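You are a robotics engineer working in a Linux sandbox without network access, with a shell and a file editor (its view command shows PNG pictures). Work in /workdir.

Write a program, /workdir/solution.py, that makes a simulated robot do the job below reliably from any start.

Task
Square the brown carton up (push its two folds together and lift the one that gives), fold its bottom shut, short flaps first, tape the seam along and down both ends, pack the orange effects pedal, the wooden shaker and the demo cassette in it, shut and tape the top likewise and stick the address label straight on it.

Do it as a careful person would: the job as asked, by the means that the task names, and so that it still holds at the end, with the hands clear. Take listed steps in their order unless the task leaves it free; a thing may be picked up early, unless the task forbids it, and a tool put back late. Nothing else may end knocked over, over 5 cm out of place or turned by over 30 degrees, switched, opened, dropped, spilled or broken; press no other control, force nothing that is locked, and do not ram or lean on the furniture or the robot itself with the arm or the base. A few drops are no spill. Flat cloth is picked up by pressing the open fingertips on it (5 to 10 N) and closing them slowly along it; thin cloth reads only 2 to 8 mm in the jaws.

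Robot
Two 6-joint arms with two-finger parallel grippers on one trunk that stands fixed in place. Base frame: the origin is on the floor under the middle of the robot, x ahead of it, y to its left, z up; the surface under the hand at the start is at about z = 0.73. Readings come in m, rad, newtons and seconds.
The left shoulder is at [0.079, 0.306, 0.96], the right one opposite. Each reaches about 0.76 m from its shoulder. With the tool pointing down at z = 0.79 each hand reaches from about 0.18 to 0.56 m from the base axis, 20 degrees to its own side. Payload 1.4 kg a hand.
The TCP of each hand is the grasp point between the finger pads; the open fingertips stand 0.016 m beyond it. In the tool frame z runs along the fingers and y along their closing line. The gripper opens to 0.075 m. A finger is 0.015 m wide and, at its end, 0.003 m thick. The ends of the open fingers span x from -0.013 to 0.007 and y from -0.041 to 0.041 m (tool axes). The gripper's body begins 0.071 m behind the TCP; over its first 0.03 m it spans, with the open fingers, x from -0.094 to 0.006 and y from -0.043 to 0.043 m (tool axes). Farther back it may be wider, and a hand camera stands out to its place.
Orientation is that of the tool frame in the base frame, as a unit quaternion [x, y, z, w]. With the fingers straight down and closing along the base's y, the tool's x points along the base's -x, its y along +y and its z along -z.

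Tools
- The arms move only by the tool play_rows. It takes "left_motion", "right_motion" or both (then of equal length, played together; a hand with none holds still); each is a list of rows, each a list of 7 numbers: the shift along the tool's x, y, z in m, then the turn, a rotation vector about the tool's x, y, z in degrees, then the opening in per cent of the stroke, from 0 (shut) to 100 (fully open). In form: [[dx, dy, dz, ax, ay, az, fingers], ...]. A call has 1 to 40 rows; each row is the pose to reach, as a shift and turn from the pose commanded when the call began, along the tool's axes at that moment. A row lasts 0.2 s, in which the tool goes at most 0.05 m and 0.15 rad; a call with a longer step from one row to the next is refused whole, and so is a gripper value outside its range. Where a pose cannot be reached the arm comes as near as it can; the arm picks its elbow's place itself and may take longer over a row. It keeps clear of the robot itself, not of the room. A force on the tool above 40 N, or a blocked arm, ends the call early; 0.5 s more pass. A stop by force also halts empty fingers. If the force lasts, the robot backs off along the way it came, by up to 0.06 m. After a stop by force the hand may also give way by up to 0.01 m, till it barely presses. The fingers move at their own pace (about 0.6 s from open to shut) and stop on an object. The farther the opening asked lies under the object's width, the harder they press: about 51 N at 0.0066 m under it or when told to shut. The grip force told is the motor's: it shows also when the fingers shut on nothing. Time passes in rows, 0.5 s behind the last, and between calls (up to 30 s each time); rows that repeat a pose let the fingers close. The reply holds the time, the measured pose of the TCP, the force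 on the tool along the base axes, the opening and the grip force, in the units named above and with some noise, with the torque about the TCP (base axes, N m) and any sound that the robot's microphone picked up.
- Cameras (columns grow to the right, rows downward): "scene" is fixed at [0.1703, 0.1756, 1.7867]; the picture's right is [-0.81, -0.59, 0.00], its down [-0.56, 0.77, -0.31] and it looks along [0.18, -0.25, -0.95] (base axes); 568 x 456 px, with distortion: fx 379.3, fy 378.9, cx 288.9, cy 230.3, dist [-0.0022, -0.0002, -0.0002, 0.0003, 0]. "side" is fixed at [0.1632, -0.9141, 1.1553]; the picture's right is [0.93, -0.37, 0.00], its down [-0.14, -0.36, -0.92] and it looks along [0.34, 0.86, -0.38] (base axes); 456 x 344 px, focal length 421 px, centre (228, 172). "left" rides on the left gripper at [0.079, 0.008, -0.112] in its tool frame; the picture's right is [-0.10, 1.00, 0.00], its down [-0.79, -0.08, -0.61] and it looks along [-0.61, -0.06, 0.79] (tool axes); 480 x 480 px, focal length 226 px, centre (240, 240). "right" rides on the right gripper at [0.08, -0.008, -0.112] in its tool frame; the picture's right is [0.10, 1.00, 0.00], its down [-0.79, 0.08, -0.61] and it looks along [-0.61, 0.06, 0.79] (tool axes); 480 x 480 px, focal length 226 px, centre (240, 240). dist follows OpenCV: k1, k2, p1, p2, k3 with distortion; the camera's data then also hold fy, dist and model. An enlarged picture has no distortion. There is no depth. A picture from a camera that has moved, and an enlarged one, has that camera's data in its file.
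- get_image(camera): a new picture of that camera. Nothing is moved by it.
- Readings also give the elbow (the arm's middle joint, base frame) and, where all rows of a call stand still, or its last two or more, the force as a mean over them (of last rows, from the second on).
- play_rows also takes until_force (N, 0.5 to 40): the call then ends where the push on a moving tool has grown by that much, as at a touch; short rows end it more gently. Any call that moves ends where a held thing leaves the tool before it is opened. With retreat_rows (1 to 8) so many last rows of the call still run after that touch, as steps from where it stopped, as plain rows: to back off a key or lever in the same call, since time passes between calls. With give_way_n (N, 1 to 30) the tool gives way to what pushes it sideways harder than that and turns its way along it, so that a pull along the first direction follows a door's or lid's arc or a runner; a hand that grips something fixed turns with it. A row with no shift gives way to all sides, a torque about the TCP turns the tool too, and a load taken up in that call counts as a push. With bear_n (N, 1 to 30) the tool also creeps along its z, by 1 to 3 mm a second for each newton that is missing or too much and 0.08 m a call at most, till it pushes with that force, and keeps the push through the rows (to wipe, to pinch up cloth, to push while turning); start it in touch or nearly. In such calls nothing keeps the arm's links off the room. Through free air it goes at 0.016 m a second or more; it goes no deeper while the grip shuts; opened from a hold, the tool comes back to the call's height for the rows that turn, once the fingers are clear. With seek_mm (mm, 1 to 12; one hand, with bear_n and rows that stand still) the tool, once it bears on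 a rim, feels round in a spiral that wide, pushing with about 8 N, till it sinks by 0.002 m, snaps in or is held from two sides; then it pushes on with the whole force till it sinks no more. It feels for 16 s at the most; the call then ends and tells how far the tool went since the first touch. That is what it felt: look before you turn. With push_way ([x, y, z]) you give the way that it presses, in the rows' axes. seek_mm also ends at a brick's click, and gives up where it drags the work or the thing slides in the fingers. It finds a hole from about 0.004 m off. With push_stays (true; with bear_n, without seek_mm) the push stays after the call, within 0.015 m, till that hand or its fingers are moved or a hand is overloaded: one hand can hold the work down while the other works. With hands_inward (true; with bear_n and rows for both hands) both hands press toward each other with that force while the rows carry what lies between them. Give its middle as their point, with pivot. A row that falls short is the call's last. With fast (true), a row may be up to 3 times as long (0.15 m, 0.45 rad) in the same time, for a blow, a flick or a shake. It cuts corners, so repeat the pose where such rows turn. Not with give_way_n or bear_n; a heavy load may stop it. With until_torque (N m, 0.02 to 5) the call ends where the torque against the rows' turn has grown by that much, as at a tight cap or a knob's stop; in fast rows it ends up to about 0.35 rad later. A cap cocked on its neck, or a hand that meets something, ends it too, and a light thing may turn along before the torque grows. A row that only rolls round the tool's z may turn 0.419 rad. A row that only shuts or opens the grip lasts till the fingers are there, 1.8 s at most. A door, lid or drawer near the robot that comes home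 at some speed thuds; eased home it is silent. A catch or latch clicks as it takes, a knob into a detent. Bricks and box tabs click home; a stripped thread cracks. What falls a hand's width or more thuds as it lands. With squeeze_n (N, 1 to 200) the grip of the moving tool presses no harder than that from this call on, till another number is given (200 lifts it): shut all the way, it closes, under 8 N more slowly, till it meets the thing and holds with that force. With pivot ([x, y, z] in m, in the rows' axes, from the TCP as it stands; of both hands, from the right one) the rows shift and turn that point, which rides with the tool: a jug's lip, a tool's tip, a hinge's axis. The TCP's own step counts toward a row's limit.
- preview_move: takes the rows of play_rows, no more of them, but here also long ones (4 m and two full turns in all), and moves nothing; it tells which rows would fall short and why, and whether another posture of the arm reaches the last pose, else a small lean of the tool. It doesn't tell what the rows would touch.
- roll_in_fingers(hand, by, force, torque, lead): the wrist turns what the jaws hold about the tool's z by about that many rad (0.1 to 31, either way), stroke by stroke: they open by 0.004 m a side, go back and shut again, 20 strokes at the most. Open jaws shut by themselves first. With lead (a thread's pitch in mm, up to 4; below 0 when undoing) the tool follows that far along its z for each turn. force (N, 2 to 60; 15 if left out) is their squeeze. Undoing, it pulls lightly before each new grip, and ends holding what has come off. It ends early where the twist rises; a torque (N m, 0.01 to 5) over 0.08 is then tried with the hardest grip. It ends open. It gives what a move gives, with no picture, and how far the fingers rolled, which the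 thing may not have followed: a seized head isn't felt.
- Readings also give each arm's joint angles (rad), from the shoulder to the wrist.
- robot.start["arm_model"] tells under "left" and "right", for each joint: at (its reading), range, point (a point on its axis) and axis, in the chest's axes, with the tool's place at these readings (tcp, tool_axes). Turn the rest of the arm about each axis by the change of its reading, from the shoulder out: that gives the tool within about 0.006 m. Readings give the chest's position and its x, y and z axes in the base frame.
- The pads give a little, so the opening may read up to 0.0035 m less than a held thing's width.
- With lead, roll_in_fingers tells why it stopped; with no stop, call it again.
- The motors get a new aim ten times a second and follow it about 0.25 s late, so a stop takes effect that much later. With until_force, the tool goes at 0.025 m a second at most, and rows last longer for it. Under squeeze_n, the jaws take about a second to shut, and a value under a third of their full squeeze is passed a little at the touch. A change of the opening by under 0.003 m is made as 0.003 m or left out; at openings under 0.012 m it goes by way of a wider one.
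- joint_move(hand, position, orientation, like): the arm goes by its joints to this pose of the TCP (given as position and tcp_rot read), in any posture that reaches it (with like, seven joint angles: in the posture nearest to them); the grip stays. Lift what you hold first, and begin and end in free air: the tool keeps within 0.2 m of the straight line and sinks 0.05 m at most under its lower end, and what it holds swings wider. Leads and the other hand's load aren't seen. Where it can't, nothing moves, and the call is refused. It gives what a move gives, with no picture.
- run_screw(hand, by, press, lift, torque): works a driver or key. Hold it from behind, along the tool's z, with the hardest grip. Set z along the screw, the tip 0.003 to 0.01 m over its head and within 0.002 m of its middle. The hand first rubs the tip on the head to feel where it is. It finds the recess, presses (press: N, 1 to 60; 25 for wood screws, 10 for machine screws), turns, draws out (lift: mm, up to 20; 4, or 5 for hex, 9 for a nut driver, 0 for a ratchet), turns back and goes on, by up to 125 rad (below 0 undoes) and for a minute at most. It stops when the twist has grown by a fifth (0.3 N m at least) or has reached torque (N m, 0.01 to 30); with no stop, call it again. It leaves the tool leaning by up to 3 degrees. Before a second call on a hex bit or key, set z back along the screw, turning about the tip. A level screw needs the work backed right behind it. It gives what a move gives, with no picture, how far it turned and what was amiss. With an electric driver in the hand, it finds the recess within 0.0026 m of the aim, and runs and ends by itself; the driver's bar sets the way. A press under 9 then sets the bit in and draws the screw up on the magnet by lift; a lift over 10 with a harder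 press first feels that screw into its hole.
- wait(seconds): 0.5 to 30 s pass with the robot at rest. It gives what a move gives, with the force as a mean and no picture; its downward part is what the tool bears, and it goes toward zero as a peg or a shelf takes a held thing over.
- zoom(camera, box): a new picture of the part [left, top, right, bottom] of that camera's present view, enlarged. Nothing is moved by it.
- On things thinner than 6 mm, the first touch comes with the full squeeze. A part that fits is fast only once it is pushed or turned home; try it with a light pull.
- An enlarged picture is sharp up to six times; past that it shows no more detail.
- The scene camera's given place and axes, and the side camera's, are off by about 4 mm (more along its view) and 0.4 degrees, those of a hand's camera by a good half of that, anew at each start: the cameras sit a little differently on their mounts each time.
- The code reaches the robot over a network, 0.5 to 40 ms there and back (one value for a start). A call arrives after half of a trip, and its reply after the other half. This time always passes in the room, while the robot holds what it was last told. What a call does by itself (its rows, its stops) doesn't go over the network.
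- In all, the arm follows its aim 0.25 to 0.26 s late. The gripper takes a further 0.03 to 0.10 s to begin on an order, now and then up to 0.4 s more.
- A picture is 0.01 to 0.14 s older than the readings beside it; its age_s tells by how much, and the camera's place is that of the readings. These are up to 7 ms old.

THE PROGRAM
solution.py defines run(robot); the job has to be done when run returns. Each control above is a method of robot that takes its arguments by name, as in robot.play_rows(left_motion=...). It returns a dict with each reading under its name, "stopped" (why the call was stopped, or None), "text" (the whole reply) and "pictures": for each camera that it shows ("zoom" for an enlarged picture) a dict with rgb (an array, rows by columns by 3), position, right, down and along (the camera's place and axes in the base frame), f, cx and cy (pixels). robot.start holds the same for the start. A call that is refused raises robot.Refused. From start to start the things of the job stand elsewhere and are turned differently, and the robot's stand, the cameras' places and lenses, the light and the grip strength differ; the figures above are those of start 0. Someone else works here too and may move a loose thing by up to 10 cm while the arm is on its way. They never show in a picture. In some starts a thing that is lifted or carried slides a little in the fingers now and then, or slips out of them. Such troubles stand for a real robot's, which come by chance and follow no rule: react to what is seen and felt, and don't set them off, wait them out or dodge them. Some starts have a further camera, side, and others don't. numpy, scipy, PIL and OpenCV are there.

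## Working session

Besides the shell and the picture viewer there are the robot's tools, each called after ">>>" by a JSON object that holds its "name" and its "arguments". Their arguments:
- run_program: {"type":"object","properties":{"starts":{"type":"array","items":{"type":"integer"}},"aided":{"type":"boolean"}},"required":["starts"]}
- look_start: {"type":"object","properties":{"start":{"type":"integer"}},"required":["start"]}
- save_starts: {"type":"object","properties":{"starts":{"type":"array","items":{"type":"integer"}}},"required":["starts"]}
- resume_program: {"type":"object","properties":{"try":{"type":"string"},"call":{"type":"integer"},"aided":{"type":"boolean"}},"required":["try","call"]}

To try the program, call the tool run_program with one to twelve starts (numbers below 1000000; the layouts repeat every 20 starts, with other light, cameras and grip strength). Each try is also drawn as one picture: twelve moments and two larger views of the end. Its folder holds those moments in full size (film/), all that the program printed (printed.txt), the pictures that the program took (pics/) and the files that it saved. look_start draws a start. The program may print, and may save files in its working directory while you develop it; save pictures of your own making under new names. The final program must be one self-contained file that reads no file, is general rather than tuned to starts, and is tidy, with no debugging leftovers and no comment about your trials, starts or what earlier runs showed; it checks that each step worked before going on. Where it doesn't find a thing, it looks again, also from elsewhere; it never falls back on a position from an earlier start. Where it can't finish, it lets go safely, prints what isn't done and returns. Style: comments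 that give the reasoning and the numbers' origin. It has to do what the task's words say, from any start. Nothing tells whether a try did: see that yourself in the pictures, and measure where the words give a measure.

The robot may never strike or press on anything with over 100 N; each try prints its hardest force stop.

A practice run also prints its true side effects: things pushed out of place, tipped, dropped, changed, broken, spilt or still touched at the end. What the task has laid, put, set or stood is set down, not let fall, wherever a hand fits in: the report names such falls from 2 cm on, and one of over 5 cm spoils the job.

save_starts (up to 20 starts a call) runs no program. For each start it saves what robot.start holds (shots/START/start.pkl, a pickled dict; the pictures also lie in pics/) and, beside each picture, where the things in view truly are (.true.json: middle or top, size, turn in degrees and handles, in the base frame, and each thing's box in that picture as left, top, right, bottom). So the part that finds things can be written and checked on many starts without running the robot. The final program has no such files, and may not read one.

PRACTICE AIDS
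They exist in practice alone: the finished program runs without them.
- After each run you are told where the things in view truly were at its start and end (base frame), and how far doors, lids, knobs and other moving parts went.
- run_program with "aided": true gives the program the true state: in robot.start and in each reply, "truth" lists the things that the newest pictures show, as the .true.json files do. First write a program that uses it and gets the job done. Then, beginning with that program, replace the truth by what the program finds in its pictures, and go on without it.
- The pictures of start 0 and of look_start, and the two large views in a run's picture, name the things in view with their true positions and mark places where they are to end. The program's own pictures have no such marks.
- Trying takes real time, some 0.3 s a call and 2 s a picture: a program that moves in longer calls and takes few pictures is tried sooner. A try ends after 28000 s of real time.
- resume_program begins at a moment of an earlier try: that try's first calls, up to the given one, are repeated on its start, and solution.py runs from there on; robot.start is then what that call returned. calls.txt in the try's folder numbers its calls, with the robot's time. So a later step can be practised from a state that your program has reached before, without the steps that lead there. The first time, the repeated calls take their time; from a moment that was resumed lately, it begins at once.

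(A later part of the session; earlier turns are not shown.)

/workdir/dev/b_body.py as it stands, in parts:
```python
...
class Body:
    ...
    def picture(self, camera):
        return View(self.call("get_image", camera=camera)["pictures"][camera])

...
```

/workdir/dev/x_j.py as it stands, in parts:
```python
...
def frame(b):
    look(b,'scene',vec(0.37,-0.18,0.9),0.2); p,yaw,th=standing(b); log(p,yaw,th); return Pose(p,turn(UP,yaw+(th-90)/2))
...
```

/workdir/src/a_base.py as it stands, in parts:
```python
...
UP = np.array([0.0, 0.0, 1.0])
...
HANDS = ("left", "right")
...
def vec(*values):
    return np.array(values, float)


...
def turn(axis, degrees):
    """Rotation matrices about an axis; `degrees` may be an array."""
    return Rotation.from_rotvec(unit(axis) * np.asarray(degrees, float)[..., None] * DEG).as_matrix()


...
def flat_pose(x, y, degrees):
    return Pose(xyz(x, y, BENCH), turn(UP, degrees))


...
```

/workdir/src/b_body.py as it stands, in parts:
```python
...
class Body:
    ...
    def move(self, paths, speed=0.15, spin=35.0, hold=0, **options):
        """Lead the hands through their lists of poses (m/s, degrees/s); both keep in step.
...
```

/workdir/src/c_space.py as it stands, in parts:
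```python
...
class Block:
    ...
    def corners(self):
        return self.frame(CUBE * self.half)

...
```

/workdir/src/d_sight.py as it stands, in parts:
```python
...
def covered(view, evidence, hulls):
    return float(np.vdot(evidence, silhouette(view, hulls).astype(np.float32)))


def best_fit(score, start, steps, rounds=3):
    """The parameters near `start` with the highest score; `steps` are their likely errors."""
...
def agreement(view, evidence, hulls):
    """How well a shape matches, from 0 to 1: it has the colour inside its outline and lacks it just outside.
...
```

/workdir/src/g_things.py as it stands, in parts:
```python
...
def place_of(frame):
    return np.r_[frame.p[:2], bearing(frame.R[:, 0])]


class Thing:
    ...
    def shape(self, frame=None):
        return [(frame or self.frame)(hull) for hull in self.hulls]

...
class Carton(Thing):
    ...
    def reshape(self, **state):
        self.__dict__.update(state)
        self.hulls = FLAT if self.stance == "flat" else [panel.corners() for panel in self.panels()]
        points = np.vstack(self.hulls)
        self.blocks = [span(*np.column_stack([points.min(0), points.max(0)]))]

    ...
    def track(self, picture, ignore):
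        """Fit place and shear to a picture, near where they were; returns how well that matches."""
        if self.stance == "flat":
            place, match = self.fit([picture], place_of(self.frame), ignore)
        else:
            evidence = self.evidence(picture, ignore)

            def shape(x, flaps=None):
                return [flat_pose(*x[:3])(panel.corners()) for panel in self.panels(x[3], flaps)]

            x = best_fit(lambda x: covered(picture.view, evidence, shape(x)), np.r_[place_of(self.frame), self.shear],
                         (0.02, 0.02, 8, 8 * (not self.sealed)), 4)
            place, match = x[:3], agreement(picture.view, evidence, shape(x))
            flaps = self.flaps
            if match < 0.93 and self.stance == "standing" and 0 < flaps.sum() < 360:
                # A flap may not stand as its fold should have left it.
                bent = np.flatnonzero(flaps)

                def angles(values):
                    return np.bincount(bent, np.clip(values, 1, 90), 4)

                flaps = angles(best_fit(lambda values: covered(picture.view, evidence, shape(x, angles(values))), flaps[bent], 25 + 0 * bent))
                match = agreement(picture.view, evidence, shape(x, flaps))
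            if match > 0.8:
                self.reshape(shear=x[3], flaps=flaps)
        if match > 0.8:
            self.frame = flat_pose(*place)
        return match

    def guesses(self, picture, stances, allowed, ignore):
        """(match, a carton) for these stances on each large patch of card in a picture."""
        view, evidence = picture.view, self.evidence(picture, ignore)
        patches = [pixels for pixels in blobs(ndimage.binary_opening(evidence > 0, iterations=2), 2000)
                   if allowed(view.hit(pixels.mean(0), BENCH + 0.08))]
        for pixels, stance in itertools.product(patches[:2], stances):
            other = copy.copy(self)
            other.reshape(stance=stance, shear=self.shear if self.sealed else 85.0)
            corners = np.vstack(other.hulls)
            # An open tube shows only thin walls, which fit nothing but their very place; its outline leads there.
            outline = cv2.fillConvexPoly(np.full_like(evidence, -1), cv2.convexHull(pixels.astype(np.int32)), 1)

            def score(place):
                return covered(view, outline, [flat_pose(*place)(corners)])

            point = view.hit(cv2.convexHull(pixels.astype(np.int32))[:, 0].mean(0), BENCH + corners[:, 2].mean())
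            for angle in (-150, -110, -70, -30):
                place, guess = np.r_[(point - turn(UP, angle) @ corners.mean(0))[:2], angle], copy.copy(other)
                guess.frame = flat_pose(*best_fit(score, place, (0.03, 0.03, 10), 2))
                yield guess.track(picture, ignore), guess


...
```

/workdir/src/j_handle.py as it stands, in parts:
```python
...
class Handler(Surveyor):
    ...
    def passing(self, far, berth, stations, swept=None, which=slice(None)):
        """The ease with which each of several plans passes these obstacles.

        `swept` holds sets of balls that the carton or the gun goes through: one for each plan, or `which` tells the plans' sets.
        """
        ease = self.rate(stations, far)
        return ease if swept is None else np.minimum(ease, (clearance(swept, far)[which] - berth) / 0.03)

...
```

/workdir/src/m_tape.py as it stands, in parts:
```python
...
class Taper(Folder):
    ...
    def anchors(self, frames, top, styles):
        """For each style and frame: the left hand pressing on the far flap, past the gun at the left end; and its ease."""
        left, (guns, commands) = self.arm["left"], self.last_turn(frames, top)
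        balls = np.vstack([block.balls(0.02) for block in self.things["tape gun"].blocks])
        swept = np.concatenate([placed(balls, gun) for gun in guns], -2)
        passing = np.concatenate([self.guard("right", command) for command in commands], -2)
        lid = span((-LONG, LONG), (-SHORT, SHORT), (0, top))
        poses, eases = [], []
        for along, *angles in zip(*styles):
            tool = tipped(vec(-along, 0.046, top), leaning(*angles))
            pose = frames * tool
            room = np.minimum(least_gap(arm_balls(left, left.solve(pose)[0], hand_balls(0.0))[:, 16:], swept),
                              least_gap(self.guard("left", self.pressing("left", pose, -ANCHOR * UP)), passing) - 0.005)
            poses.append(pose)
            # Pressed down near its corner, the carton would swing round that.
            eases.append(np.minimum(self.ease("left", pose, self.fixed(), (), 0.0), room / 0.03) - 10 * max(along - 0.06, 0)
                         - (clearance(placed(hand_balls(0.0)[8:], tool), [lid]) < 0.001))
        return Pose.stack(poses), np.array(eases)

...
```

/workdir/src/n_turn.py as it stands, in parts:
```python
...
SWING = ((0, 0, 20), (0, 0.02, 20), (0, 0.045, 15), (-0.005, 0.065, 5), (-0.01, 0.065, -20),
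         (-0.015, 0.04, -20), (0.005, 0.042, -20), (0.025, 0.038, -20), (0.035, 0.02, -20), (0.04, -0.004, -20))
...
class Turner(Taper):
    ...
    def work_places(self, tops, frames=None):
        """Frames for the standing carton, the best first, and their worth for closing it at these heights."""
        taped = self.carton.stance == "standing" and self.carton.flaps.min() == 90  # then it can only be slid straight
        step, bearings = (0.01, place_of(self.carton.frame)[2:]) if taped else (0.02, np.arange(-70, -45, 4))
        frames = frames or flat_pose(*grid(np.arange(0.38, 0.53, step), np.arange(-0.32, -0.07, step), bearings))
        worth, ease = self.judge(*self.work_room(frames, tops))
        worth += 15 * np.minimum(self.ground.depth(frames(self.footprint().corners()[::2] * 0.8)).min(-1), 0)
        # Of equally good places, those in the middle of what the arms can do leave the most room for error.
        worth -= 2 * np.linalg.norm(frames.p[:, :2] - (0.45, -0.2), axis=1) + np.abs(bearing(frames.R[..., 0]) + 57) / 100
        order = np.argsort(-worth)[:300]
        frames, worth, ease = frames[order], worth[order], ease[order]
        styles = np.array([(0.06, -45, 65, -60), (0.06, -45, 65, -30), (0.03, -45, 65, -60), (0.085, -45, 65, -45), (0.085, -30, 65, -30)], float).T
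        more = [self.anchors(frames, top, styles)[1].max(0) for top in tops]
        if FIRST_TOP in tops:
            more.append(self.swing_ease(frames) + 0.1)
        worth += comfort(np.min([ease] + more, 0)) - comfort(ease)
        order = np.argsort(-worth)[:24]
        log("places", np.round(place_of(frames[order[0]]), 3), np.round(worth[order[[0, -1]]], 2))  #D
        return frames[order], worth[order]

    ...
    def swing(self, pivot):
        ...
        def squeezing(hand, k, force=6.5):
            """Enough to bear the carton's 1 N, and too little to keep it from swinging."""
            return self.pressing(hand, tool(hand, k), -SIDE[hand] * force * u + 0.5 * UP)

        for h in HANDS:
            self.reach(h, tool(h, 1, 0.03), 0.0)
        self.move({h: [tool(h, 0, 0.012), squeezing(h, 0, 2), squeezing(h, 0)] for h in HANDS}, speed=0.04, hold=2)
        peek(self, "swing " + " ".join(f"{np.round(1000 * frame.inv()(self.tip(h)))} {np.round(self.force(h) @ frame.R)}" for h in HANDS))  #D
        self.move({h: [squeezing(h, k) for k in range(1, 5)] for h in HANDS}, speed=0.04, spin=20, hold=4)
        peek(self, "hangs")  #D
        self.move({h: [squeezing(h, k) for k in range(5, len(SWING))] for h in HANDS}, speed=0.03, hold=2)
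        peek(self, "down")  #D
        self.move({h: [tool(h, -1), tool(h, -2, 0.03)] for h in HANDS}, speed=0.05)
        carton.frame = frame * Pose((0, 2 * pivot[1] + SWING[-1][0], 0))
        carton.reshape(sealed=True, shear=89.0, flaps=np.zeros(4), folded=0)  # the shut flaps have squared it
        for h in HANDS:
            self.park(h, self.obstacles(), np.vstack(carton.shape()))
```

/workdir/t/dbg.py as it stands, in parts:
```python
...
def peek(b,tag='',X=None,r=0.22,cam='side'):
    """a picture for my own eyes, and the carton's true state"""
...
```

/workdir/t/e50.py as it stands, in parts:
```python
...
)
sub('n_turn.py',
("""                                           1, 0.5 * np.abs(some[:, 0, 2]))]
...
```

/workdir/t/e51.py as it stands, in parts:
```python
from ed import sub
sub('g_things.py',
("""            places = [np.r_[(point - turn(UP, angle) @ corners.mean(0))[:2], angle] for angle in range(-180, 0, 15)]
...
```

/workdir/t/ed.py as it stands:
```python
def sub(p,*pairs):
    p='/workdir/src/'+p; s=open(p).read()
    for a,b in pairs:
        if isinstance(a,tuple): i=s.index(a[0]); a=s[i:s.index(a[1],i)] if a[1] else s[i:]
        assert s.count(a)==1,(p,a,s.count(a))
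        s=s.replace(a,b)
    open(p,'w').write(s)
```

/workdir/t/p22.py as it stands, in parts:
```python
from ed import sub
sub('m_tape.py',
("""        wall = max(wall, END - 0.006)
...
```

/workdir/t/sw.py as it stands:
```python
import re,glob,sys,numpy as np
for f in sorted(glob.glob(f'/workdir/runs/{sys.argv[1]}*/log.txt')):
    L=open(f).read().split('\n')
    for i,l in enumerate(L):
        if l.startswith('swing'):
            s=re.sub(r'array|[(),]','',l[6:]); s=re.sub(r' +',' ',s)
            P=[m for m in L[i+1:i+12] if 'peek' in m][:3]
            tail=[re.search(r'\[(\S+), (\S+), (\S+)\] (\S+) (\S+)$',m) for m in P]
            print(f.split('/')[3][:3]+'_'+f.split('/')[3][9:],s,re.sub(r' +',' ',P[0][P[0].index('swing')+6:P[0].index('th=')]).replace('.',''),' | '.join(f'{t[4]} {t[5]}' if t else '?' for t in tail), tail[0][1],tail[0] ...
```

```bash
cd /workdir; cat src/h_survey.py; sed -n 1,135p src/j_handle.py
```

```text
from g_things import *

BENCH_TOP = span((0.0, 1.2), (-1.0, 1.0), (BENCH - 0.3, BENCH), "bench")
# Before the things are known, the arms keep above all that may lie on the bench.
UNKNOWN = span((0.0, 1.2), (-1.0, 1.0), (BENCH - 0.3, BENCH + 0.09), "low things")
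# The part of the bench on which the job's things may lie.
WORK_AREA = np.array([(x, y, BENCH) for x in np.linspace(0.25, 0.65, 6) for y in np.linspace(-0.55, 0.25, 11)])


def around(point, radius):
    return point + radius * heading(np.arange(0, 360, 45))


class Surveyor(Looker):
    """A robot that finds the job's things and keeps track of them."""

    def __init__(self, robot):
        super().__init__(robot)
        self.things = the_things()
        self.carton = self.things["carton"]
        self.ground = Ground(super().develop("scene", self.lens["scene"]), [])

    def develop(self, camera, data):
        """The floor may have the colour of card; it is darker than a carton that stands out over the bench's edge."""
        picture = super().develop(camera, data)
        if camera == "scene":
            beyond = silhouette(picture.view, [np.c_[self.ground.rim, [BENCH] * 4]]) == 0
            picture.trust[beyond & (picture.light < -0.15) & (picture.evidence("card", "wood") > 0)] = 0
        return picture

    def on_bench(self, *but):
        return [thing for thing in self.things.values() if thing.frame is not None and thing not in but]

    def obstacles(self, *but):
        """All that the arms must keep off, but for the things named."""
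        return [BENCH_TOP] + self.ground.blocks + [block for thing in self.on_bench(*but) for block in thing.solid()]

    def face(self, hand, point, normal):
        """Show a point to the hand's camera, as nearly from along `normal` as there is room for."""
        poses, ease = self.showing(hand, point, self.obstacles())
        way = np.linalg.norm(self.arm[hand].solve(poses)[0] - self.joints(hand), axis=1)
        score = np.minimum(4 * ease, 2) + 2 * unit((poses * CAMERA[hand]).p - point) @ normal - 0.1 * way
        self.move({hand: [0.0]})
        self.travel(hand, poses[int(score.argmax())], self.obstacles())
        self.wait()

    def possible(self, point):
        """Whether one of the job's things can be at this point: on the bench, within reach, not in a sign."""
        signs = [block for block in self.ground.blocks if block.name == "sign"]
        reach = min(np.linalg.norm(point - arm.base) for arm in self.arm.values())
        return self.ground.depth(point) > 0.005 and reach < 0.78 and point[1] < 0.35 and clearance(sized(point, 0)[None], signs) > 0

    def search(self, thing, obstacles):
        """Find a thing with the scene camera: where it was, where its colour shows, and then all over the bench."""
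        others = [hull for other in self.on_bench(thing) for hull in other.shape()]
        radius = 0.07 + np.ptp(np.vstack(thing.hulls), axis=0).max() / 2

        def spots():
            if thing.frame is not None:
                self.clear_view(np.vstack(thing.shape()), obstacles)
                yield thing.middle()
            self.clear_view(WORK_AREA, obstacles)
            yield from thing.hints(self.look(), self.possible, others)[:10]
            yield from (vec(x, y, BENCH) for x in (0.22, 0.37, 0.52, 0.67) for y in np.arange(-0.55, 0.3, 0.16))

        for spot in spots():
            found = thing.candidates(self.look("scene", around(spot, radius)), self.possible, others)
            if found:
                close = self.look("scene", np.vstack(thing.shape(flat_pose(*found[0][0]))))
                place, match = thing.fit([close], found[0][0], others, (0.005, 0.005, 4))
                if match > thing.least_match and self.possible(thing.middle(flat_pose(*place))):
                    thing.frame = flat_pose(*place)
                    # With a whole part of it outside the picture, a thing might be turned any way.
                    view = self.expected("scene")
                    pixels = view.pixel(np.array([hull.mean(0) for hull in thing.shape()]))
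                    return thing is self.carton or ((pixels > 0) & (pixels < view.size)).all()
        return False

    def search_by_hand(self, thing, obstacles):
        """Look for a thing with the hands' cameras, which see behind what hides it from the scene camera."""
        others = [hull for other in self.on_bench(thing) for hull in other.shape()]
        spots = [] if thing.frame is None else [thing.middle()]
        for spot in spots + [vec(0.4, y, BENCH) for y in (-0.15, 0.1, -0.4)]:
            hand = HANDS[int(spot[1] < -0.05)]
            for pose in self.viewpoints(hand, spot, obstacles + [UNKNOWN], 3):
                self.travel(hand, pose, obstacles + [UNKNOWN])
                self.wait()
                picture = self.look(hand)
                found = thing.candidates(picture, self.possible, others)
                if found and found[0][1] > 0.6:
                    thing.frame = flat_pose(*thing.fit([picture], found[0][0], others, (0.005, 0.005, 4))[0])
                    return True
            self.park(hand, obstacles + [UNKNOWN])
        return False

    def find(self, thing, obstacles=None):
        obstacles = self.obstacles() if obstacles is None else obstacles
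        if not (self.search(thing, obstacles) or self.search_by_hand(thing, obstacles)):
            raise Failed(f"the {thing.name} is not to be seen")
        # Carton and label look the same when turned half round; the one lies with x to the right, the other with x ahead.
        if thing is self.carton and thing.frame.R[1, 0] > 0 or thing.name == "label" and thing.frame.R[0, 0] < 0:
            thing.frame = thing.frame.turned(UP, 180, thing.middle())

    def track(self, *stances):
        """Look where the carton has got to. If it isn't as expected, it may also be in one of these other stances."""
        carton = self.carton
        others = [hull for other in self.on_bench(carton) for hull in other.shape()]

        def close_look():
            self.clear_view(np.vstack([np.vstack(carton.shape())[::3], carton.middle()]), self.obstacles())
            return self.look("scene", np.vstack([around(corner, 0.04) for corner in carton.solid()[0].corners()]))

        if carton.track(close_look(), others) > 0.93:
            return
        self.clear_view(WORK_AREA, self.obstacles())
        wide = self.look("scene", around(carton.middle(), 0.38))
        guesses = [(carton.track(wide, others), copy.copy(carton)), *carton.guesses(wide, (carton.stance,) + stances, self.possible, others)]
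        rough, likeliest = max(guesses, key=lambda guess: guess[0])
        carton.__dict__.update(likeliest.__dict__)
        close = close_look()
        fits = [(guess.track(close, others), guess) for match, guess in guesses if match > rough - 0.12]
        match, best = max(fits, key=lambda fit: fit[0])
        carton.__dict__.update(best.__dict__)
        if match < 0.82:
            raise Failed("the carton does not lie or stand as it should")

    def survey(self):
        """Calibrate arms and cameras on the flat carton, then find everything."""
        flat = self.carton
        for h in HANDS:
            self.park(h, [UNKNOWN] + self.ground.blocks, WORK_AREA)
        self.move({h: [0.0] for h in HANDS})
        self.ground = Ground(self.look(), [])
        rough = [UNKNOWN] + self.ground.blocks
        for _ in range(3):
            self.find(flat, rough)
            before, shots = flat.frame, []
            for h in HANDS:
                for pose in self.viewpoints(h, flat.middle(), rough, 6):
                    self.travel(h, pose, rough)
                    self.wait()
                    shots.append((h, self.joints(h), *border_map(self.look(h))))
                self.park(h, rough, WORK_AREA)
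            self.find(flat, rough)
            if before.gap(flat.frame)[0] > 0.004:
                continue  # someone has moved it in between
            shots.append(("scene", None, *border_map(self.look("scene", np.vstack(flat.shape())))))
            told = {h: self.read[h].chain(self.arm[h].solve(self.cmd[h])[0])[0] for h in HANDS}
            place, share = self.calibrate(place_of(flat.frame), shots)
            self.cmd = {h: self.correction(h, self.read[h].solve(told[h])[0]) * told[h] for h in HANDS}
            if share > 0.5:
                break
        else:
            raise Failed("the cameras could not be calibrated")
        flat.frame = flat_pose(*place)
        for thing in list(self.things.values())[1:]:
            self.find(thing, rough)
            thing.home = thing.frame
        self.clear_view(WORK_AREA, rough)
        self.ground = Ground(self.look(), [np.vstack([block.corners() for block in thing.solid()]) for thing in self.on_bench()])
from h_survey import *

LOOSE = ("effects pedal", "shaker", "cassette", "tape gun")
GUN_WEIGHT, GUN_MIDDLE = 4.3, vec(0.025, 0, 0.029)  # N, as the arm feels it; where that acts in the gun's frame

# The things go across the carton, where the short flaps don't sweep: the low ones on the bottom flaps and the cassette
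# upright between them. For each: its place along the carton, the floor's height there, the grasp's depth.
STOWAGE = {"effects pedal": (0.046, 0.0073, 0.016), "shaker": (-0.028, 0.0073, 0.019), "cassette": (0.011, 0.0033, 0.0243)}
# The deepest the fingertips get: the camera's bracket is then 6 mm over the near flap, the gripper 9 mm from the far one.
STOW_TIP, STOW_LEAN = vec(0, -0.04, 0.049), 5.0


def comfort(ease):
    """The worth of an ease: it falls steeply under a quarter (5 degrees to a joint's stop, or 8 mm of room)."""
    return np.minimum(4 * ease, 0.8 + 0.8 * ease)


def gun_grasp(camera=1, lean=15.0):
    """On the handle near the roll, deep enough for the pads to bear the gun's moment; camera 1 is toward the roller."""
    along = xyz(sin(lean), 0, -cos(lean))
    return Pose(vec(-0.055, -0.017, 0.029) + 0.006 * along, aim(along, xyz(camera, 0, 0)))


def pinches(thing, along, bite, lean, side, across):
    """Grasps from above across a thing's width: the tool in its frame once held and when coming to it, and the liking.

    A lean along the thing leaves the pads flat on it. With a lean across it, which reaches farther, the one pad meets
    the upper edge and the other fingertip the face below; shutting then tips the thing.
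    """
    width, height = 2 * thing.blocks[0].half[1], thing.hulls[0][:, 2].max()
    slant, way = np.abs(across), np.sign(across)
    lowest = height - 0.004 - 0.012 * sin(slant)  # under the top, for the lower fingertip when still open
    bite = np.minimum(bite, lowest * cos(slant) - width * sin(slant))
    held = tipped(xyz(along, 0, height - bite), aim(xyz(side * sin(lean), 0, -cos(lean)), xyz(side, 0, 0)))
    edge, gap = xyz(0, way * width / 2, height), (width + bite * sin(slant)) / cos(slant)
    coming = Pose(edge, turn(vec(1, 0, 0), across)) * Pose(xyz(0, -way * (gap - width) / 2, 0) - edge) * held
    keep = (bite > 0.008) & (gap < 0.05)
    return held[keep], coming[keep], -slant[keep] / 40


def grasps(thing):
    """The ways to take a thing in order to lay it elsewhere, in the form that `pinches` gives."""
    if thing.name == "tape gun":
        camera, lean = grid((-1, 1), (30, 15, 0, -15, -30))
        tools = gun_grasp(camera, lean)
        return tools, tools, -np.abs(lean - 15) / 100
    held, coming, liking = pinches(thing, 0.0, 0.025, *grid((0, -15, 15, -30, 30, -45, 45), (-1, 1), np.arange(-40, 41, 10)))
    # The jaws may also come askew: shutting turns a light thing into line.
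    k, askew = grid(np.arange(len(liking)), (0, -30, 30))
    return held[k], Pose(R=turn(UP, askew)) * coming[k], liking[k] - np.abs(askew) / 40


def uses(thing):
    """The grasps in which the right hand can work with the gun or pack a thing."""
    if thing.name == "tape gun":
        # Only with its camera toward the roller can the wrist follow the gun round the carton.
        tools = Pose.stack([gun_grasp()])
        return tools, tools, vec(0)
    _, floor, bite = STOWAGE[thing.name]
    length, height = 2 * thing.blocks[0].half[0], thing.hulls[0][:, 2].max()
    # The hand can't reach the carton's floor. So a low thing is held by one end, at a slant that lets the other touch it.
    lean = STOW_LEAN - np.arcsin(np.clip((STOW_TIP[2] + bite - height - floor) / (length - 0.019), 0, 1)) / DEG
    side, across = grid((-1, 1), np.arange(-30, 31, 10) if thing.name == "cassette" else [0])
    return pinches(thing, side * (length / 2 - 0.019), bite, lean, side, across)


class Handler(Surveyor):
    """Touching, taking and putting down."""

    def __init__(self, robot):
        super().__init__(robot)
        self.held = {}  # hand: (thing, the tool in the thing's frame)
        self.zone, self.site = [], []  # the room that the work on the carton will need, and the carton standing there
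        self.checked = None  # a thing that has just been seen to lie where it did
        self.least_ease = 0.0  # that a plan must have; the models of arms and things are a few millimetres too large

    def travel(self, hand, goal, obstacles, speed=0.24):
        """Rows count from the robot's last command. Where a stop has left that unsure, the hand's place tells it."""
        command = self.bearing_load(hand, self.pose(hand)) if hand in self.held else self.pose(hand)
        far, angle = command.gap(self.cmd[hand])
        if far > 0.012 or angle > 0.09:
            log("resync", hand, round(far, 3), round(angle, 2))  #D
            self.cmd[hand] = command
        super().travel(hand, goal, obstacles, speed)

    def reach(self, hand, goal, opening):
        """Take an empty hand to a pose. Its jaws open only there, where the room for that is known."""
        if opening < self.grip[hand]:
            self.move({hand: [opening]}, squeeze_n=200)
        self.travel(hand, goal, self.obstacles())
        if opening > self.grip[hand]:
            self.move({hand: [opening]}, squeeze_n=200)

    def arm_at(self, hand, poses, opening=None):
        """The balls that an arm fills at one or more poses."""
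        return arm_balls(self.arm[hand], self.arm[hand].solve(poses)[0], self.carried(hand, opening)).reshape(-1, 4)

    def make_way(self, hand, poses):
        """Park the other hand if it is near the room that this one needs at these poses."""
        other, room = HANDS[hand == "left"], Cloud("work", self.arm_at(hand, poses, 0.075))
        if clearance(self.arm_at(other, self.pose(other)), [room]) < 0.06:
            self.park(other, self.obstacles() + [room])

    def pressing(self, hand, pose, force, most=LAG):
        """The command for fingertips that are at `pose` and exert `force`, or as much of it as keeps the lag allowed."""
        arm, tip = self.arm[hand], pose(0, 0, TIP)
        lag = np.linalg.norm(arm.pushing(pose, (force, tip)).p - pose.p, axis=-1, keepdims=True)
        return arm.pushing(pose, (force * most / np.maximum(lag, most), tip))

    def tip(self, hand):
        return self.pose(hand)(0, 0, TIP)

    def settle(self, hand, pose, command=None):
        """Go to a pose in free air, and take out the 2 to 4 mm that the joints' friction leaves."""
        self.glide({hand: command or pose}, speed=0.08, hold=1)
        for _ in range(2):
            miss = pose.p - self.pose(hand).p
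            if np.linalg.norm(miss) < 0.0015:
                break
            self.glide({hand: self.cmd[hand].moved(np.clip(miss, -0.008, 0.008))}, hold=1)

    def land(self, hand, pose):
        """Set the fingertips down on what should lie at `pose`; returns how much higher it does."""
        for depth in (0.01, 0.018, 0.028):  # the arm gives about 2 mm to a newton
            if self.move({hand: pose.moved(-depth * UP)}, speed=0.04) or self.force(hand)[2] > 3:
                break
        return (self.tip(hand) - pose(0, 0, TIP))[2]

    def fixed(self):
        return self.obstacles(self.carton, *(self.things[name] for name in LOOSE))[1:]

    def rate(self, stations, far):
        """The ease of each of several plans; a station is (hand, its pose in each plan, opening, what it works on)."""
        return np.min([np.minimum(self.ease(hand, poses, far, [BENCH_TOP] + near, opening), 1.0)
                       for hand, poses, opening, near in stations], 0)
```

```bash
cd /workdir; cat t/ed.py t/r7.py t/p23.py t/r2.py; ls runs/108_start25 | head -30; python3 t/sw.py '108' 2>&1 | tail -30
```

```text
def sub(p,*pairs):
    p='/workdir/src/'+p; s=open(p).read()
    for a,b in pairs:
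        if isinstance(a,tuple): i=s.index(a[0]); a=s[i:s.index(a[1],i)] if a[1] else s[i:]
        assert s.count(a)==1,(p,a,s.count(a))
        s=s.replace(a,b)
    open(p,'w').write(s)
from r6 import *
import q_job
from q_job import *
q_job.traceback=traceback
class Dev(Worker):
    def __init__(s,r): super().__init__(r); B[0]=s
TAGS='survey square stand close1 seal1 turn pedal shaker cassette close2 seal2 label tidy'.split()
def stage(k):
    def f(b):
        bad=b.attempt(b.steps()[k][1])
        if k==0: errors(b)
        if k==8: inside(b,'all')
        if bad: raise bad
    return f
STEPS=[(t,stage(k)) for k,t in enumerate(TAGS)]
def run(robot): stages(robot,Dev,STEPS)
from ckl import *
from q_job import *
import sys
def P(f): x=place_of(f); return f'({x[0]*1000:.0f},{x[1]*1000:.0f},{x[2]:.0f})'
def get(run,k):
    view,tint,hidden,ignore,c,truth=pickle.load(open(f'/workdir/runs/{run}/trk{k}.pkl','rb'))
    return Picture(view,tint,hidden*1),ignore,c
for run,wide,close in (('107_start21',335,336),('105_start43',511,512),('105_start43',518,519)):
    p,ig,c=get(run,wide); pc,_,_=get(run,close)
    print(run,p.view.size)
    for m,o in c.guesses(p,('standing','lying'),lambda x:True,ig):
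        print(o.stance,round(m,2),P(o.frame),end=' -> '); print(round(o.track(pc,ig),2),P(o.frame))
from dbg import *
from k_open import *
import g_things
_tr=Carton.track
def tr(self,picture,ignore):
    if self is not B[0].carton: return _tr(self,picture,ignore)
    m=_tr(self,picture,ignore); b=B[0]
    log(now(b),'track',round(m,2),np.round(place_of(self.frame),3),round(self.shear),np.round(self.flaps),'| true',carton_truth(b),terr(b))
    k=f'trk{b.robot._n+OFF[0]:03d}'; keep(k,(picture.view,b.tints['scene'],picture.hidden,ignore,copy.copy(self),b.state.get('truth'))); save(k,drawn(picture.view,self.shape()))
    return m
def terr(b):
    t=[t for t in b.state.get('truth') or [] if t['name']=='brown carton']
    if not t or b.carton.stance=='flat': return ''
    d=min((b.carton.parts([k])[0].frame.p-t[0]['centre'] for k in (2,3)),key=np.linalg.norm)
    return f"err {np.round(d*1000)} {wrap(bearing(b.carton.frame.R[:,0])-t[0]['yaw'],180):.1f}"
Carton.track=tr
B=[None]
class Dev(Opener):
    def __init__(s,r): super().__init__(r); B[0]=s
def survey(b): b.survey(); errors(b)
def stand(b):
    x=min(0.44,b.carton.frame.p[0]+0.03); b.stand_up(flat_pose(x,-0.2,-80))
def run(robot): stages(robot,Dev,[('survey',survey),('square',Opener.square),('stand',stand)])
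calls.txt
film
film.png
in_all.pkl
in_all.png
log.txt
marks.txt
peeks.txt
pics
pk084.png
pk091.png
pk098.png
pk126.png
pk179.png
pk259.png
pk264.png
pk270.png
pk278.png
pk282.png
pk291.png
pk295.png
pk321.png
pk323.png
pk325.png
pk665.png
printed.txt
solution.py
trk067.pkl
trk067.png
trk104.pkl
108_21 [[ 0.87 -0.25 -0.43] [-0.5 0.71 -0.49]] [-109 -23 92] [-8 1 1] [110 -26 87] [ 7 -1 -0]  -61 90 | -57 129 | -58 90 0.359 -0.236
108_22 [[ 0.87 -0.25 -0.43] [-0.5 0.6 -0.63]] [-108 -25 94] [-7 -0 -0] [110 -24 89] [ 8 -0 -0]  -57 90 | -58 147 | -57 96 0.383 -0.232
108_24 [[ 0.87 -0.38 -0.32] [-0.64 0.6 -0.48]] [-109 -23 92] [-7 0 -0] [110 -25 89] [7 0 0]  -65 90 | -67 90 | -71 90 0.335 -0.23
108_25 [[ 0.87 -0.25 -0.43] [-0.5 0.6 -0.63]] [-109 -22 90] [-9 0 0] [110 -27 89] [ 7 -0 -1]  -61 90 | -63 90 | -69 90 0.374 -0.218
108_28 [[ 0.87 -0.38 -0.32] [-0.5 0.71 -0.49]] [-107 -22 94] [-7 0 0] [109 -27 89] [ 7 -1 1]  -68 90 | -64 147 | -65 92 0.33 -0.26
108_29 [[ 0.87 -0.25 -0.43] [-0.64 0.48 -0.6 ]] [-107 -23 93] [-7 0 0] [110 -27 88] [ 7 -1 -0]  -69 90 | -69 146 | -71 90 0.312 -0.276
108_31 [[ 0.87 -0.25 -0.43] [-0.5 0.6 -0.63]] [-107 -23 94] [-7 2 -1] [108 -28 88] [ 8 -1 0]  -58 90 | -55 141 | -57 90 0.36 -0.242
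108_34 [[ 0.87 -0.25 -0.43] [-0.64 0.48 -0.6 ]] [-108 -24 92] [-7 0 -0] [110 -27 89] [ 6 -0 -0]  -65 90 | -63 90 | -63 80 0.324 -0.222
108_53 [[ 0.87 -0.25 -0.43] [-0.64 0.6 -0.48]] [-107 -24 92] [-7 1 -0] [106 -28 88] [8 0 0]  -59 90 | -58 148 | -58 90 0.356 -0.237
108_70 [[ 0.87 -0.25 -0.43] [-0.64 0.6 -0.48]] [-107 -25 95] [-7 0 -1] [108 -25 90] [ 7 -0 -2]  -58 90 | -56 132 | -58 90 0.377 -0.22
```

```bash
cd /workdir/t; cat > e1.py <<'EOF'
from ed import sub
sub('g_things.py',
("""            for angle in (-150, -110, -70, -30):
                place, guess = np.r_[(point - turn(UP, angle) @ corners.mean(0))[:2], angle], copy.copy(other)
                guess.frame = flat_pose(*best_fit(score, place, (0.03, 0.03, 10), 2))
                yield guess.track(picture, ignore), guess
""","""            for angle in place_of(self.frame)[2] + vec(-60, -20, 20, 60):
                place, guess = np.r_[(point - turn(UP, angle) @ corners.mean(0))[:2], angle], copy.copy(other)
                guess.frame = flat_pose(*best_fit(score, place, (0.03, 0.03, 10), 2))
                match = guess.track(picture, ignore)
                if guess.frame.R[:, 0] @ self.frame.R[:, 0] > -0.1:  # turned half round, it would look the same
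                    yield match, guess
"""),
(("            flaps = self.flaps\n            if match < 0.93","            if match > 0.8:\n                self.reshape(shear"),
"""            flaps = self.flaps
            if match < 0.93 and self.stance == "standing" and flaps.sum() < 360:
                # A flap may not stand as its fold should have left it, and a short one may have been bent in passing.
                bent = np.flatnonzero(flaps) if flaps.any() else np.arange(2)

                def angles(values):
                    return np.bincount(bent, np.clip(values, 1, 90), 4)

                fitted = angles(best_fit(lambda values: covered(picture.view, evidence, shape(x, angles(values))), flaps[bent], 25 + 0 * bent))
                better = agreement(picture.view, evidence, shape(x, fitted))
                if better > match + 0.02 * (not flaps.any()):
                    flaps, match = fitted, better
"""))
sub('n_turn.py',
("""        self.move({h: [squeezing(h, k) for k in range(1, 5)] for h in HANDS}, speed=0.04, spin=20, hold=4)
        peek(self, "hangs")  #D
        self.move({h: [squeezing(h, k) for k in range(5, len(SWING))] for h in HANDS}, speed=0.03, hold=2)
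        peek(self, "down")  #D
""","""        length = (self.tip("right") - self.tip("left")) @ u
        for stages, speed, hold in (((1, 2, 3, 4), 0.04, 4), ((5, 6), 0.03, 0), ((7, 8, 9), 0.03, 2)):
            # If the carton has slid down between the fingertips, they are on its flaps and would bend them.
            force = 6.5 if (self.tip("right") - self.tip("left")) @ u > length - 0.004 else 2.5
            log("span", round(1000 * ((self.tip("right") - self.tip("left")) @ u - length), 1))  #D
            self.move({h: [squeezing(h, k, force) for k in stages] for h in HANDS}, speed=speed, spin=20, hold=hold)
            peek(self, ("hangs", "", "down")[stages[0] // 3])  #D
"""),
("(0.085, -45, 65, -45), (0.085, -30, 65, -30)","(0.075, -45, 65, -45), (0.075, -30, 65, -30)"))
sub('m_tape.py',("- 10 * max(along - 0.06, 0)\n","- 800 * max(along - 0.06, 0) ** 2\n"))
EOF
python3 e1.py; grep -n "def move" -A42 ../src/b_body.py; grep -n "swing\|hangs\|down" ../runs/108_start25/peeks.txt | head; grep -n "TROUBLE" -B3 -A10 ../runs/108_start25/log.txt | cut -c1-170 | head -60
```

```text
89:    def move(self, paths, speed=0.15, spin=35.0, hold=0, **options):
90-        """Lead the hands through their lists of poses (m/s, degrees/s); both keep in step.
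91-
92-        A number in a list is a new opening in m. Returns why the move was stopped, or None.
93-        """
94-        paths = {h: list(p) if isinstance(p, (list, tuple)) else [p] for h, p in paths.items()}
95-        now = {h: (self.cmd[h], self.grip[h]) for h in paths}
96-        rows = []
97-        for k in range(max(len(p) for p in paths.values())):
98-            goal, count = dict(now), 1
99-            for h, path in paths.items():
100-                if k < len(path) and isinstance(path[k], Pose):
101-                    goal[h] = (path[k], now[h][1])
102-                    far, angle = now[h][0].gap(path[k])
103-                    # A row lasts 0.2 s and may go 0.05 m and 0.15 rad, of which the correction may take a little.
104-                    count = max(count, int(np.ceil(max(far / min(0.2 * speed, 0.045),
105-                                                       angle / min(0.2 * spin * DEG, 0.135)) - 1e-6)))
106-                elif k < len(path):
107-                    goal[h] = (now[h][0], float(np.clip(path[k], 0, 0.075)))
108-            rows += [{h: (now[h][0].toward(goal[h][0], i / count), goal[h][1]) for h in paths}
109-                     for i in range(1, count + 1)]
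110-            now = goal
111-        rows += [now] * hold
112-        for first in range(0, len(rows), 40):
113-            stopped = self.play(rows[first:first + 40], options)
114-            if stopped:
115-                return stopped
116-        return None
117-
118-    def glide(self, paths, **options):
119-        """A move that nothing should stop."""
120-        stopped = self.move(paths, **options)
121-        if stopped:
122-            raise (Slipped if "held thing" in stopped else Failed)(f"a move was stopped: {stopped}")
123-
124-    def motions(self, rows):
125-        """Rows of {hand: (pose, opening)} as the robot takes them."""
126-        motions = {}
127-        for h in rows[0]:
128-            poses = Pose.stack([self.cmd[h]] + [row[h][0] for row in rows])
129-            told = self.correction(h, self.arm[h].solve(poses)[0]).inv() * poses
130-            steps = told[0].inv() * told[1:]
131-            openings = [row[h][1] / 0.00075 for row in rows]
13:321 swing [-109.  -22.   90.] [-9.  0.  0.] [110. -27.  89.] [ 7. -0. -1.]
14:323 hangs
15:325 down
246-[514 t=913]  push 12 10 -16 -44 w 70/70 [0. 2. 1.] th=89 bbf=90 fbf=90 rbf=90 ltf=29 rtf=74 [0.516, -0.082, 0.782] -49 90
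247-[517 t=918] track 0.92 [  0.457  -0.135 130.793] 89 [ 0. 74.  0.  0.] | true th=89 ltf=29 rtf=74 [0.516, -0.082, 0.782] -49 90 err [-0. -4.  1.] -0.2
248-[519 t=920] track 0.91 [  0.457  -0.135 130.645] 89 [ 0. 74.  0.  0.] | true th=-819 ltf=29 [0.516, -0.082, 0.782] -49 90 err [-0. -4.  1.] -0.4
249:TROUBLE Traceback (most recent call last):
250-  File "/workdir/src/q_job.py", line 77, in attempt
251-    step()
252-    ~~~~^^
253-  File "/workdir/src/q_job.py", line 24, in shut
254-    self.close()
255-    ~~~~~~~~~~^^
256-  File "/workdir/src/l_fold.py", line 76, in close
257-    raise Failed("a flap does not fold")
258-a_base.Failed: a flap does not fold
259-
--
283-[562 t=999]  push 12 10 -17 -46 w 70/70 [-1. -0.  0.] th=89 bbf=90 fbf=90 rbf=90 ltf=29 rtf=74 [0.516, -0.082, 0.782] -49 90
284-[565 t=1004] track 0.92 [  0.457  -0.135 130.737] 89 [ 0. 74.  0.  0.] | true th=89 ltf=29 rtf=74 [0.516, -0.082, 0.782] -49 90 err [ 0. -4.  1.] -0.3
285-[567 t=1006] track 0.91 [  0.457  -0.134 130.659] 89 [ 0. 74.  0.  0.] | true th=-819 ltf=29 [0.516, -0.082, 0.782] -49 90 err [-0. -3.  1.] -0.3
286:TROUBLE Traceback (most recent call last):
287-  File "/workdir/src/q_job.py", line 77, in attempt
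288-    step()
289-    ~~~~^^
290-  File "/workdir/src/q_job.py", line 24, in shut
291-    self.close()
292-    ~~~~~~~~~~^^
293-  File "/workdir/src/l_fold.py", line 76, in close
294-    raise Failed("a flap does not fold")
295-a_base.Failed: a flap does not fold
296-
--
320-[610 t=1082]  push 12 10 -17 -47 w 70/70 [0. 0. 1.] th=89 bbf=90 fbf=90 rbf=90 ltf=29 rtf=74 [0.516, -0.082, 0.782] -49 90
321-[613 t=1087] track 0.92 [  0.457  -0.135 130.728] 89 [ 0. 74.  0.  0.] | true th=89 ltf=29 rtf=74 [0.516, -0.082, 0.782] -49 90 err [-0. -3.  1.] -0.3
322-[615 t=1090] track 0.91 [  0.457  -0.134 130.632] 89 [ 0. 74.  0.  0.] | true th=-819 ltf=29 [0.516, -0.082, 0.782] -49 90 err [-0. -3.  1.] -0.4
323:TROUBLE Traceback (most recent call last):
324-  File "/workdir/src/q_job.py", line 77, in attempt
325-    step()
326-    ~~~~^^
327-  File "/workdir/src/q_job.py", line 24, in shut
328-    self.close()
329-    ~~~~~~~~~~^^
330-  File "/workdir/src/l_fold.py", line 76, in close
331-    raise Failed("a flap does not fold")
332-a_base.Failed: a flap does not fold
333-
--
357-[658 t=1168]  push 12 10 -17 -46 w 70/70 [-1.  0. -0.] th=89 bbf=90 fbf=90 rbf=90 ltf=29 rtf=74 [0.516, -0.082, 0.782] -49 90
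358-[661 t=1172] track 0.92 [  0.457  -0.135 130.861] 89 [ 0. 74.  0.  0.] | true th=89 ltf=29 rtf=74 [0.516, -0.082, 0.782] -49 90 err [-0. -4.  1.] -0.1
359-[663 t=1175] track 0.91 [  0.456  -0.135 130.2  ] 89 [ 0. 74.  0.  0.] | true th=-819 ltf=29 [0.516, -0.082, 0.782] -49 90 err [-0. -4.  1.] -0.8
360:TROUBLE Traceback (most recent call last):
361-  File "/workdir/src/q_job.py", line 77, in attempt
362-    step()
363-    ~~~~^^
364-  File "/workdir/src/q_job.py", line 24, in shut
365-    self.close()
366-    ~~~~~~~~~~^^
367-  File "/workdir/src/l_fold.py", line 76, in close
368-    raise Failed("a flap does not fold")
369-a_base.Failed: a flap does not fold
370-
```

```bash
cd /workdir; sed -n 135,369p src/j_handle.py
```

```text
                       for hand, poses, opening, near in stations], 0)

    def styles_for(self, stations, count, liking):
        """For each of `count` plans, the style that suits one hand best; stations(plans, styles) gives its poses."""
        plan, style = grid(np.arange(count), np.arange(len(liking)))
        own = stations(plan, style)
        ease = self.rate(own, self.fixed())
        roomy = self.rate(own, self.obstacles(self.carton)[1:]) > np.minimum(0.3, ease - 0.01)
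        return (comfort(ease) + liking[style] + 0.8 * roomy).reshape(count, -1).argmax(1)

    def loose(self):
        return sorted((thing for thing in self.on_bench() if thing.name in LOOSE), key=lambda thing: -thing.bother)

    def passing(self, far, berth, stations, swept=None, which=slice(None)):
        """The ease with which each of several plans passes these obstacles.

        `swept` holds sets of balls that the carton or the gun goes through: one for each plan, or `which` tells the plans' sets.
        """
        ease = self.rate(stations, far)
        return ease if swept is None else np.minimum(ease, (clearance(swept, far)[which] - berth) / 0.03)

    def judge(self, *plans):
        """The worth of each of several plans: its ease, less the bother of the loose things that would have to give way."""
        alone = self.passing(self.fixed() + self.trunk, 0.0, *plans)
        each = np.array([alone] + [self.passing(thing.solid(), thing.berth, *plans) for thing in self.loose()])
        blocking = each < np.minimum(0.3, alone)
        ease = np.where(blocking, 1, each).min(0)
        return comfort(ease) - np.r_[0, [thing.bother for thing in self.loose()]] @ blocking, ease

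    def room_for(self, stations, k, swept=None, which=slice(None)):
        """All that plan k goes through, as obstacles."""
        room = [Cloud("arms", np.vstack([self.arm_at(hand, poses[k], opening) for hand, poses, opening, _ in stations]))]
        return room if swept is None else room + [Cloud("swept", swept[np.arange(len(swept))[which][k]])]

    @staticmethod
    def gap_to(keep_off, thing, balls):
        """The gap between a thing, given as balls, and the room that some work needs."""
        return np.min([clearance(balls, [room]) - thing.berth * (room.name == "swept") for room in keep_off], 0)

    def arrange(self, stations, liking, *swept):
        """Choose one of the plans for some work on the carton, and put aside the loose things that are in its way."""
        worth, ease = self.judge(stations, *swept)
        for _ in range(4):
            k = int((worth + liking).argmax())
            log("arrange", k, round(ease[k], 2), round(worth[k], 2), [round(float(self.rate([(h, p[k], w, n)], self.fixed())), 2) for h, p, w, n in stations])  #D
            if ease[k] < self.least_ease:
                break
            # Out of the way of the work to come, or at least of that at hand; else a plan that needs less of its place.
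            room = self.room_for(stations, k, *swept)
            for thing in self.loose():
                if not (self.put_aside(thing, room + self.zone) or self.put_aside(thing, room)):
                    passing = self.passing(thing.solid(), thing.berth / 2, stations, *swept)
                    if passing[k] < self.least_ease:
                        worth[passing < passing[k] + 0.25] -= 9
                        break
            else:
                return k
        raise Cramped("there is no room for the hands")

    def can_take(self, hand, thing, poses, obstacles=None):
        """The ease of coming to a thing at these poses, or of leaving it."""
        stations = [(hand, pose, self.opening_for(thing), []) for pose in (poses, poses * Pose(-0.06 * UP))]
        return self.rate(stations, (obstacles or self.obstacles(thing))[1:])

    def ways_to_take(self, hand, thing, choices=None, *but):
        """(score, tool in the thing's frame, tool in the base frame) of the grasps that this hand has room for."""
        tools, coming, liking = choices or grasps(thing)
        poses = thing.frame * coming
        ease = self.can_take(hand, thing, poses, self.obstacles(thing, *but))
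        scores = np.minimum(3 * ease, 0.8 + ease) + liking
        return [(scores[k], tools[k], poses[k]) for k in np.argsort(-scores) if ease[k] > 0.08]

    @staticmethod
    def opening_for(thing):
        return 0.054 if thing.name == "tape gun" else 0.068

    def confirm(self, hand, thing):
        """See with a hand's camera whether a thing still lies where it did; if not, it is looked for anew.

        That camera may be off by a centimetre, or see too little: once the scene camera has overruled it, it isn't asked.
        """
        if self.checked is thing:
            self.checked = None
            return True
        before, others = thing.frame, [hull for other in self.on_bench(thing) for hull in other.shape()]
        place, match = thing.fit([self.look(hand)], place_of(before), others, (0.008, 0.008, 5))
        far, angle = before.gap(flat_pose(*place))
        log("confirm", thing.name, round(match, 2), np.round((place - place_of(before)) * (1000, 1000, 1), 1))  #D
        if match > 0.5 and far < 0.012 and angle < 6 * DEG:
            return True
        if thing is self.carton:
            self.track()
        else:
            self.find(thing)
        self.checked = thing if before.gap(thing.frame)[0] < 0.004 else None
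        return False

    def take(self, hand, thing, tool, pose):
        """Grasp a thing at `pose` and lift it a little. False if it has been moved or wasn't caught."""
        above = pose * Pose(-0.06 * UP)
        self.make_way(hand, Pose.stack([pose, above]))
        self.reach(hand, above, self.opening_for(thing))
        self.settle(hand, above)
        if not self.confirm(hand, thing):
            return False
        self.move({hand: self.cmd[hand] * Pose(0.06 * UP)}, speed=0.08, hold=1)
        self.move({hand: [0.0]}, hold=4, squeeze_n=200)
        self.held[hand] = (thing, tool)
        self.load[hand] = placed(np.vstack([block.balls(min(block.half.min(), 0.016)) for block in thing.blocks]), tool.inv())
        self.last_seen, thing.frame = thing.frame, None
        self.move({hand: self.bearing_load(hand, pose.moved(0.03 * UP))}, speed=0.06, hold=1)
        self.check_hold(hand)
        log(now(self), "taken", thing.name, hand, self.width(hand), np.round(thing.blocks and self.last_seen.inv().R @ pose.R[:, 2], 2))  #D
        return True

    def bearing_load(self, hand, pose, *loads):
        """The command for a hand that holds something; only the gun is heavy enough to bend the arm."""
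        thing, tool = self.held[hand]
        weight = GUN_WEIGHT if thing.name == "tape gun" else 0.5
        return self.arm[hand].pushing(pose, (weight * UP, (pose * tool.inv())(GUN_MIDDLE)), *loads)

    def check_hold(self, hand):
        if self.width(hand) < 0.01:
            raise Slipped(f"the {self.held[hand][0].name} is not in the hand")

    def let_go(self, hand, frame):
        thing, _ = self.held.pop(hand)
        thing.frame, self.load[hand] = frame, np.zeros((0, 4))

    def put(self, hand, frame):
        """Set what a hand holds down on the bench."""
        thing, tool = self.held[hand]
        pose = frame * tool
        self.make_way(hand, pose)
        self.travel(hand, self.bearing_load(hand, pose.moved(0.035 * UP)), self.obstacles(), speed=0.15)
        self.check_hold(hand)
        self.settle(hand, pose.moved(0.012 * UP), self.bearing_load(hand, pose.moved(0.012 * UP)))
        self.move({hand: pose.moved(-0.004 * UP)}, speed=0.04, hold=1)
        self.move({hand: [self.opening_for(thing)]}, hold=3)
        self.let_go(hand, frame)
        self.glide({hand: pose * Pose(-0.06 * UP)}, speed=0.1)

    def free_places(self, thing, keep_off):
        """Frames, on a 2 cm grid, where a thing lies well on the bench and has room around it."""
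        frames = flat_pose(*grid(np.arange(0.2, 0.7, 0.02), np.arange(-0.72, 0.32, 0.02), np.arange(-90, 91, 15)))
        middle = frames(thing.blocks[-1 if len(thing.blocks) == 1 else 1].frame.p)
        frames = frames[(self.ground.depth(middle) > 0.06) & (self.ground.depth(frames(np.vstack(thing.hulls))).min(-1) > 0)
                        & (self.trunk[0].distance(middle + 0.06 * UP) > 0.05)]
        return frames[self.has_room(thing, frames, keep_off)]

    def has_room(self, thing, frames, keep_off=()):
        shell = np.vstack([balls for block in thing.blocks for balls in (block.balls(0.025), sized(block.corners(), 0.0))])
        balls = placed(shell, frames)
        free = clearance(balls, self.obstacles(thing)[1:] + self.trunk) > 0.008
        if keep_off:
            free[free] = self.gap_to(keep_off, thing, balls[free]) > 0.014
        return free

    def shift(self, thing, frames, liking, hands=HANDS):
        """Move a thing to one of these frames, as one hand can do best; again if it slips or is moved."""
        for _ in range(4):
            plans = []
            for hand in hands:
                for score, tool, pose in self.ways_to_take(hand, thing)[:8]:
                    reach = np.flatnonzero(self.arm[hand].solve(frames * tool)[1] > 0.1)
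                    reach = reach[np.argsort(-liking[reach])[:150]]
                    if len(reach):
                        ease = self.can_take(hand, thing, frames[reach] * tool)
                        total = np.where(ease > 0.03, np.minimum(3 * ease, 1.2) + liking[reach], -np.inf)
                        plans.append((score + total.max(), hand, tool, pose, frames[reach[total.argmax()]]))
            if max([plan[0] for plan in plans], default=-np.inf) == -np.inf:
                raise Cramped(f"the {thing.name} can't be moved")
            score, hand, tool, pose, frame = max(plans, key=lambda plan: plan[0])
            log("shift", thing.name, hand, round(score, 2), place_of(thing.frame), place_of(frame))  #D
            try:
                if not self.take(hand, thing, tool, pose):
                    continue
                self.put(hand, frame)
            except Slipped:
                self.lost(hand)
                continue
            self.park(hand, self.obstacles(), np.vstack(thing.shape()))
            return self.find(thing)
        raise Failed(f"the {thing.name} could not be moved")

    def fetch(self, thing, choices):
        """Take a thing in the right hand by one of these grasps; where it lies ill for that, it is first laid elsewhere."""
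        for _ in range(5):
            ways = self.ways_to_take("right", thing, choices)
            if not ways:
                frames = self.free_places(thing, self.zone if thing.name == "tape gun" else [])
                ease = self.handiness(thing, frames, choices)
                self.shift(thing, frames[ease > 0.3], (ease + self.nearness(thing, frames))[ease > 0.3])
                continue
            try:
                if self.take("right", thing, *ways[0][1:]):
                    return
            except Slipped:
                self.lost("right")
        raise Failed(f"the {thing.name} could not be taken")

    def handiness(self, thing, frames, choices):
        """For each frame: the ease with which the right hand could take a thing there by an upright one of these grasps."""
        tools, _, liking = choices
        best = np.full(len(frames.p), -1.0)
        for k in np.flatnonzero(liking == 0):
            reach = np.flatnonzero(self.arm["right"].solve(frames * tools[k])[1] > 0.1)
            if len(reach):
                best[reach] = np.maximum(best[reach], self.can_take("right", thing, frames[reach] * tools[k], self.obstacles(thing) + self.site))
        return best

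    def lost(self, hand):
        """After a slip: free the hand and find the thing again."""
        thing, tool = self.held[hand]
        below = place_of(self.pose(hand) * tool.inv())
        self.let_go(hand, flat_pose(*below))
        self.glide({hand: [0.075, self.pose(hand).moved(0.04 * UP)]}, speed=0.1)
        self.find(thing)

    def put_aside(self, thing, keep_off):
        """If a thing is in the way, lay it elsewhere: nearby, and best where it is handy. False if there is no such place."""
        if self.gap_to(keep_off, thing, np.vstack([block.balls(0.004) for block in thing.solid()])) < 0.005:
            frames = self.free_places(thing, keep_off)
            neighbours = [block for other in self.loose() if other is not thing for block in other.solid()]
            apart = np.minimum(clearance(placed(thing.blocks[0].balls(0.015), frames), neighbours), 0.05)  # room for the jaws
            handy = np.clip(3 * self.handiness(thing, frames, uses(thing)), 0, 1.5)
            try:
                self.shift(thing, frames, self.nearness(thing, frames) + handy + 10 * apart)
            except Cramped:
                return False
        return True

    @staticmethod
    def nearness(thing, frames):
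        return -3 * np.linalg.norm(frames.p - thing.frame.p, axis=1)
```

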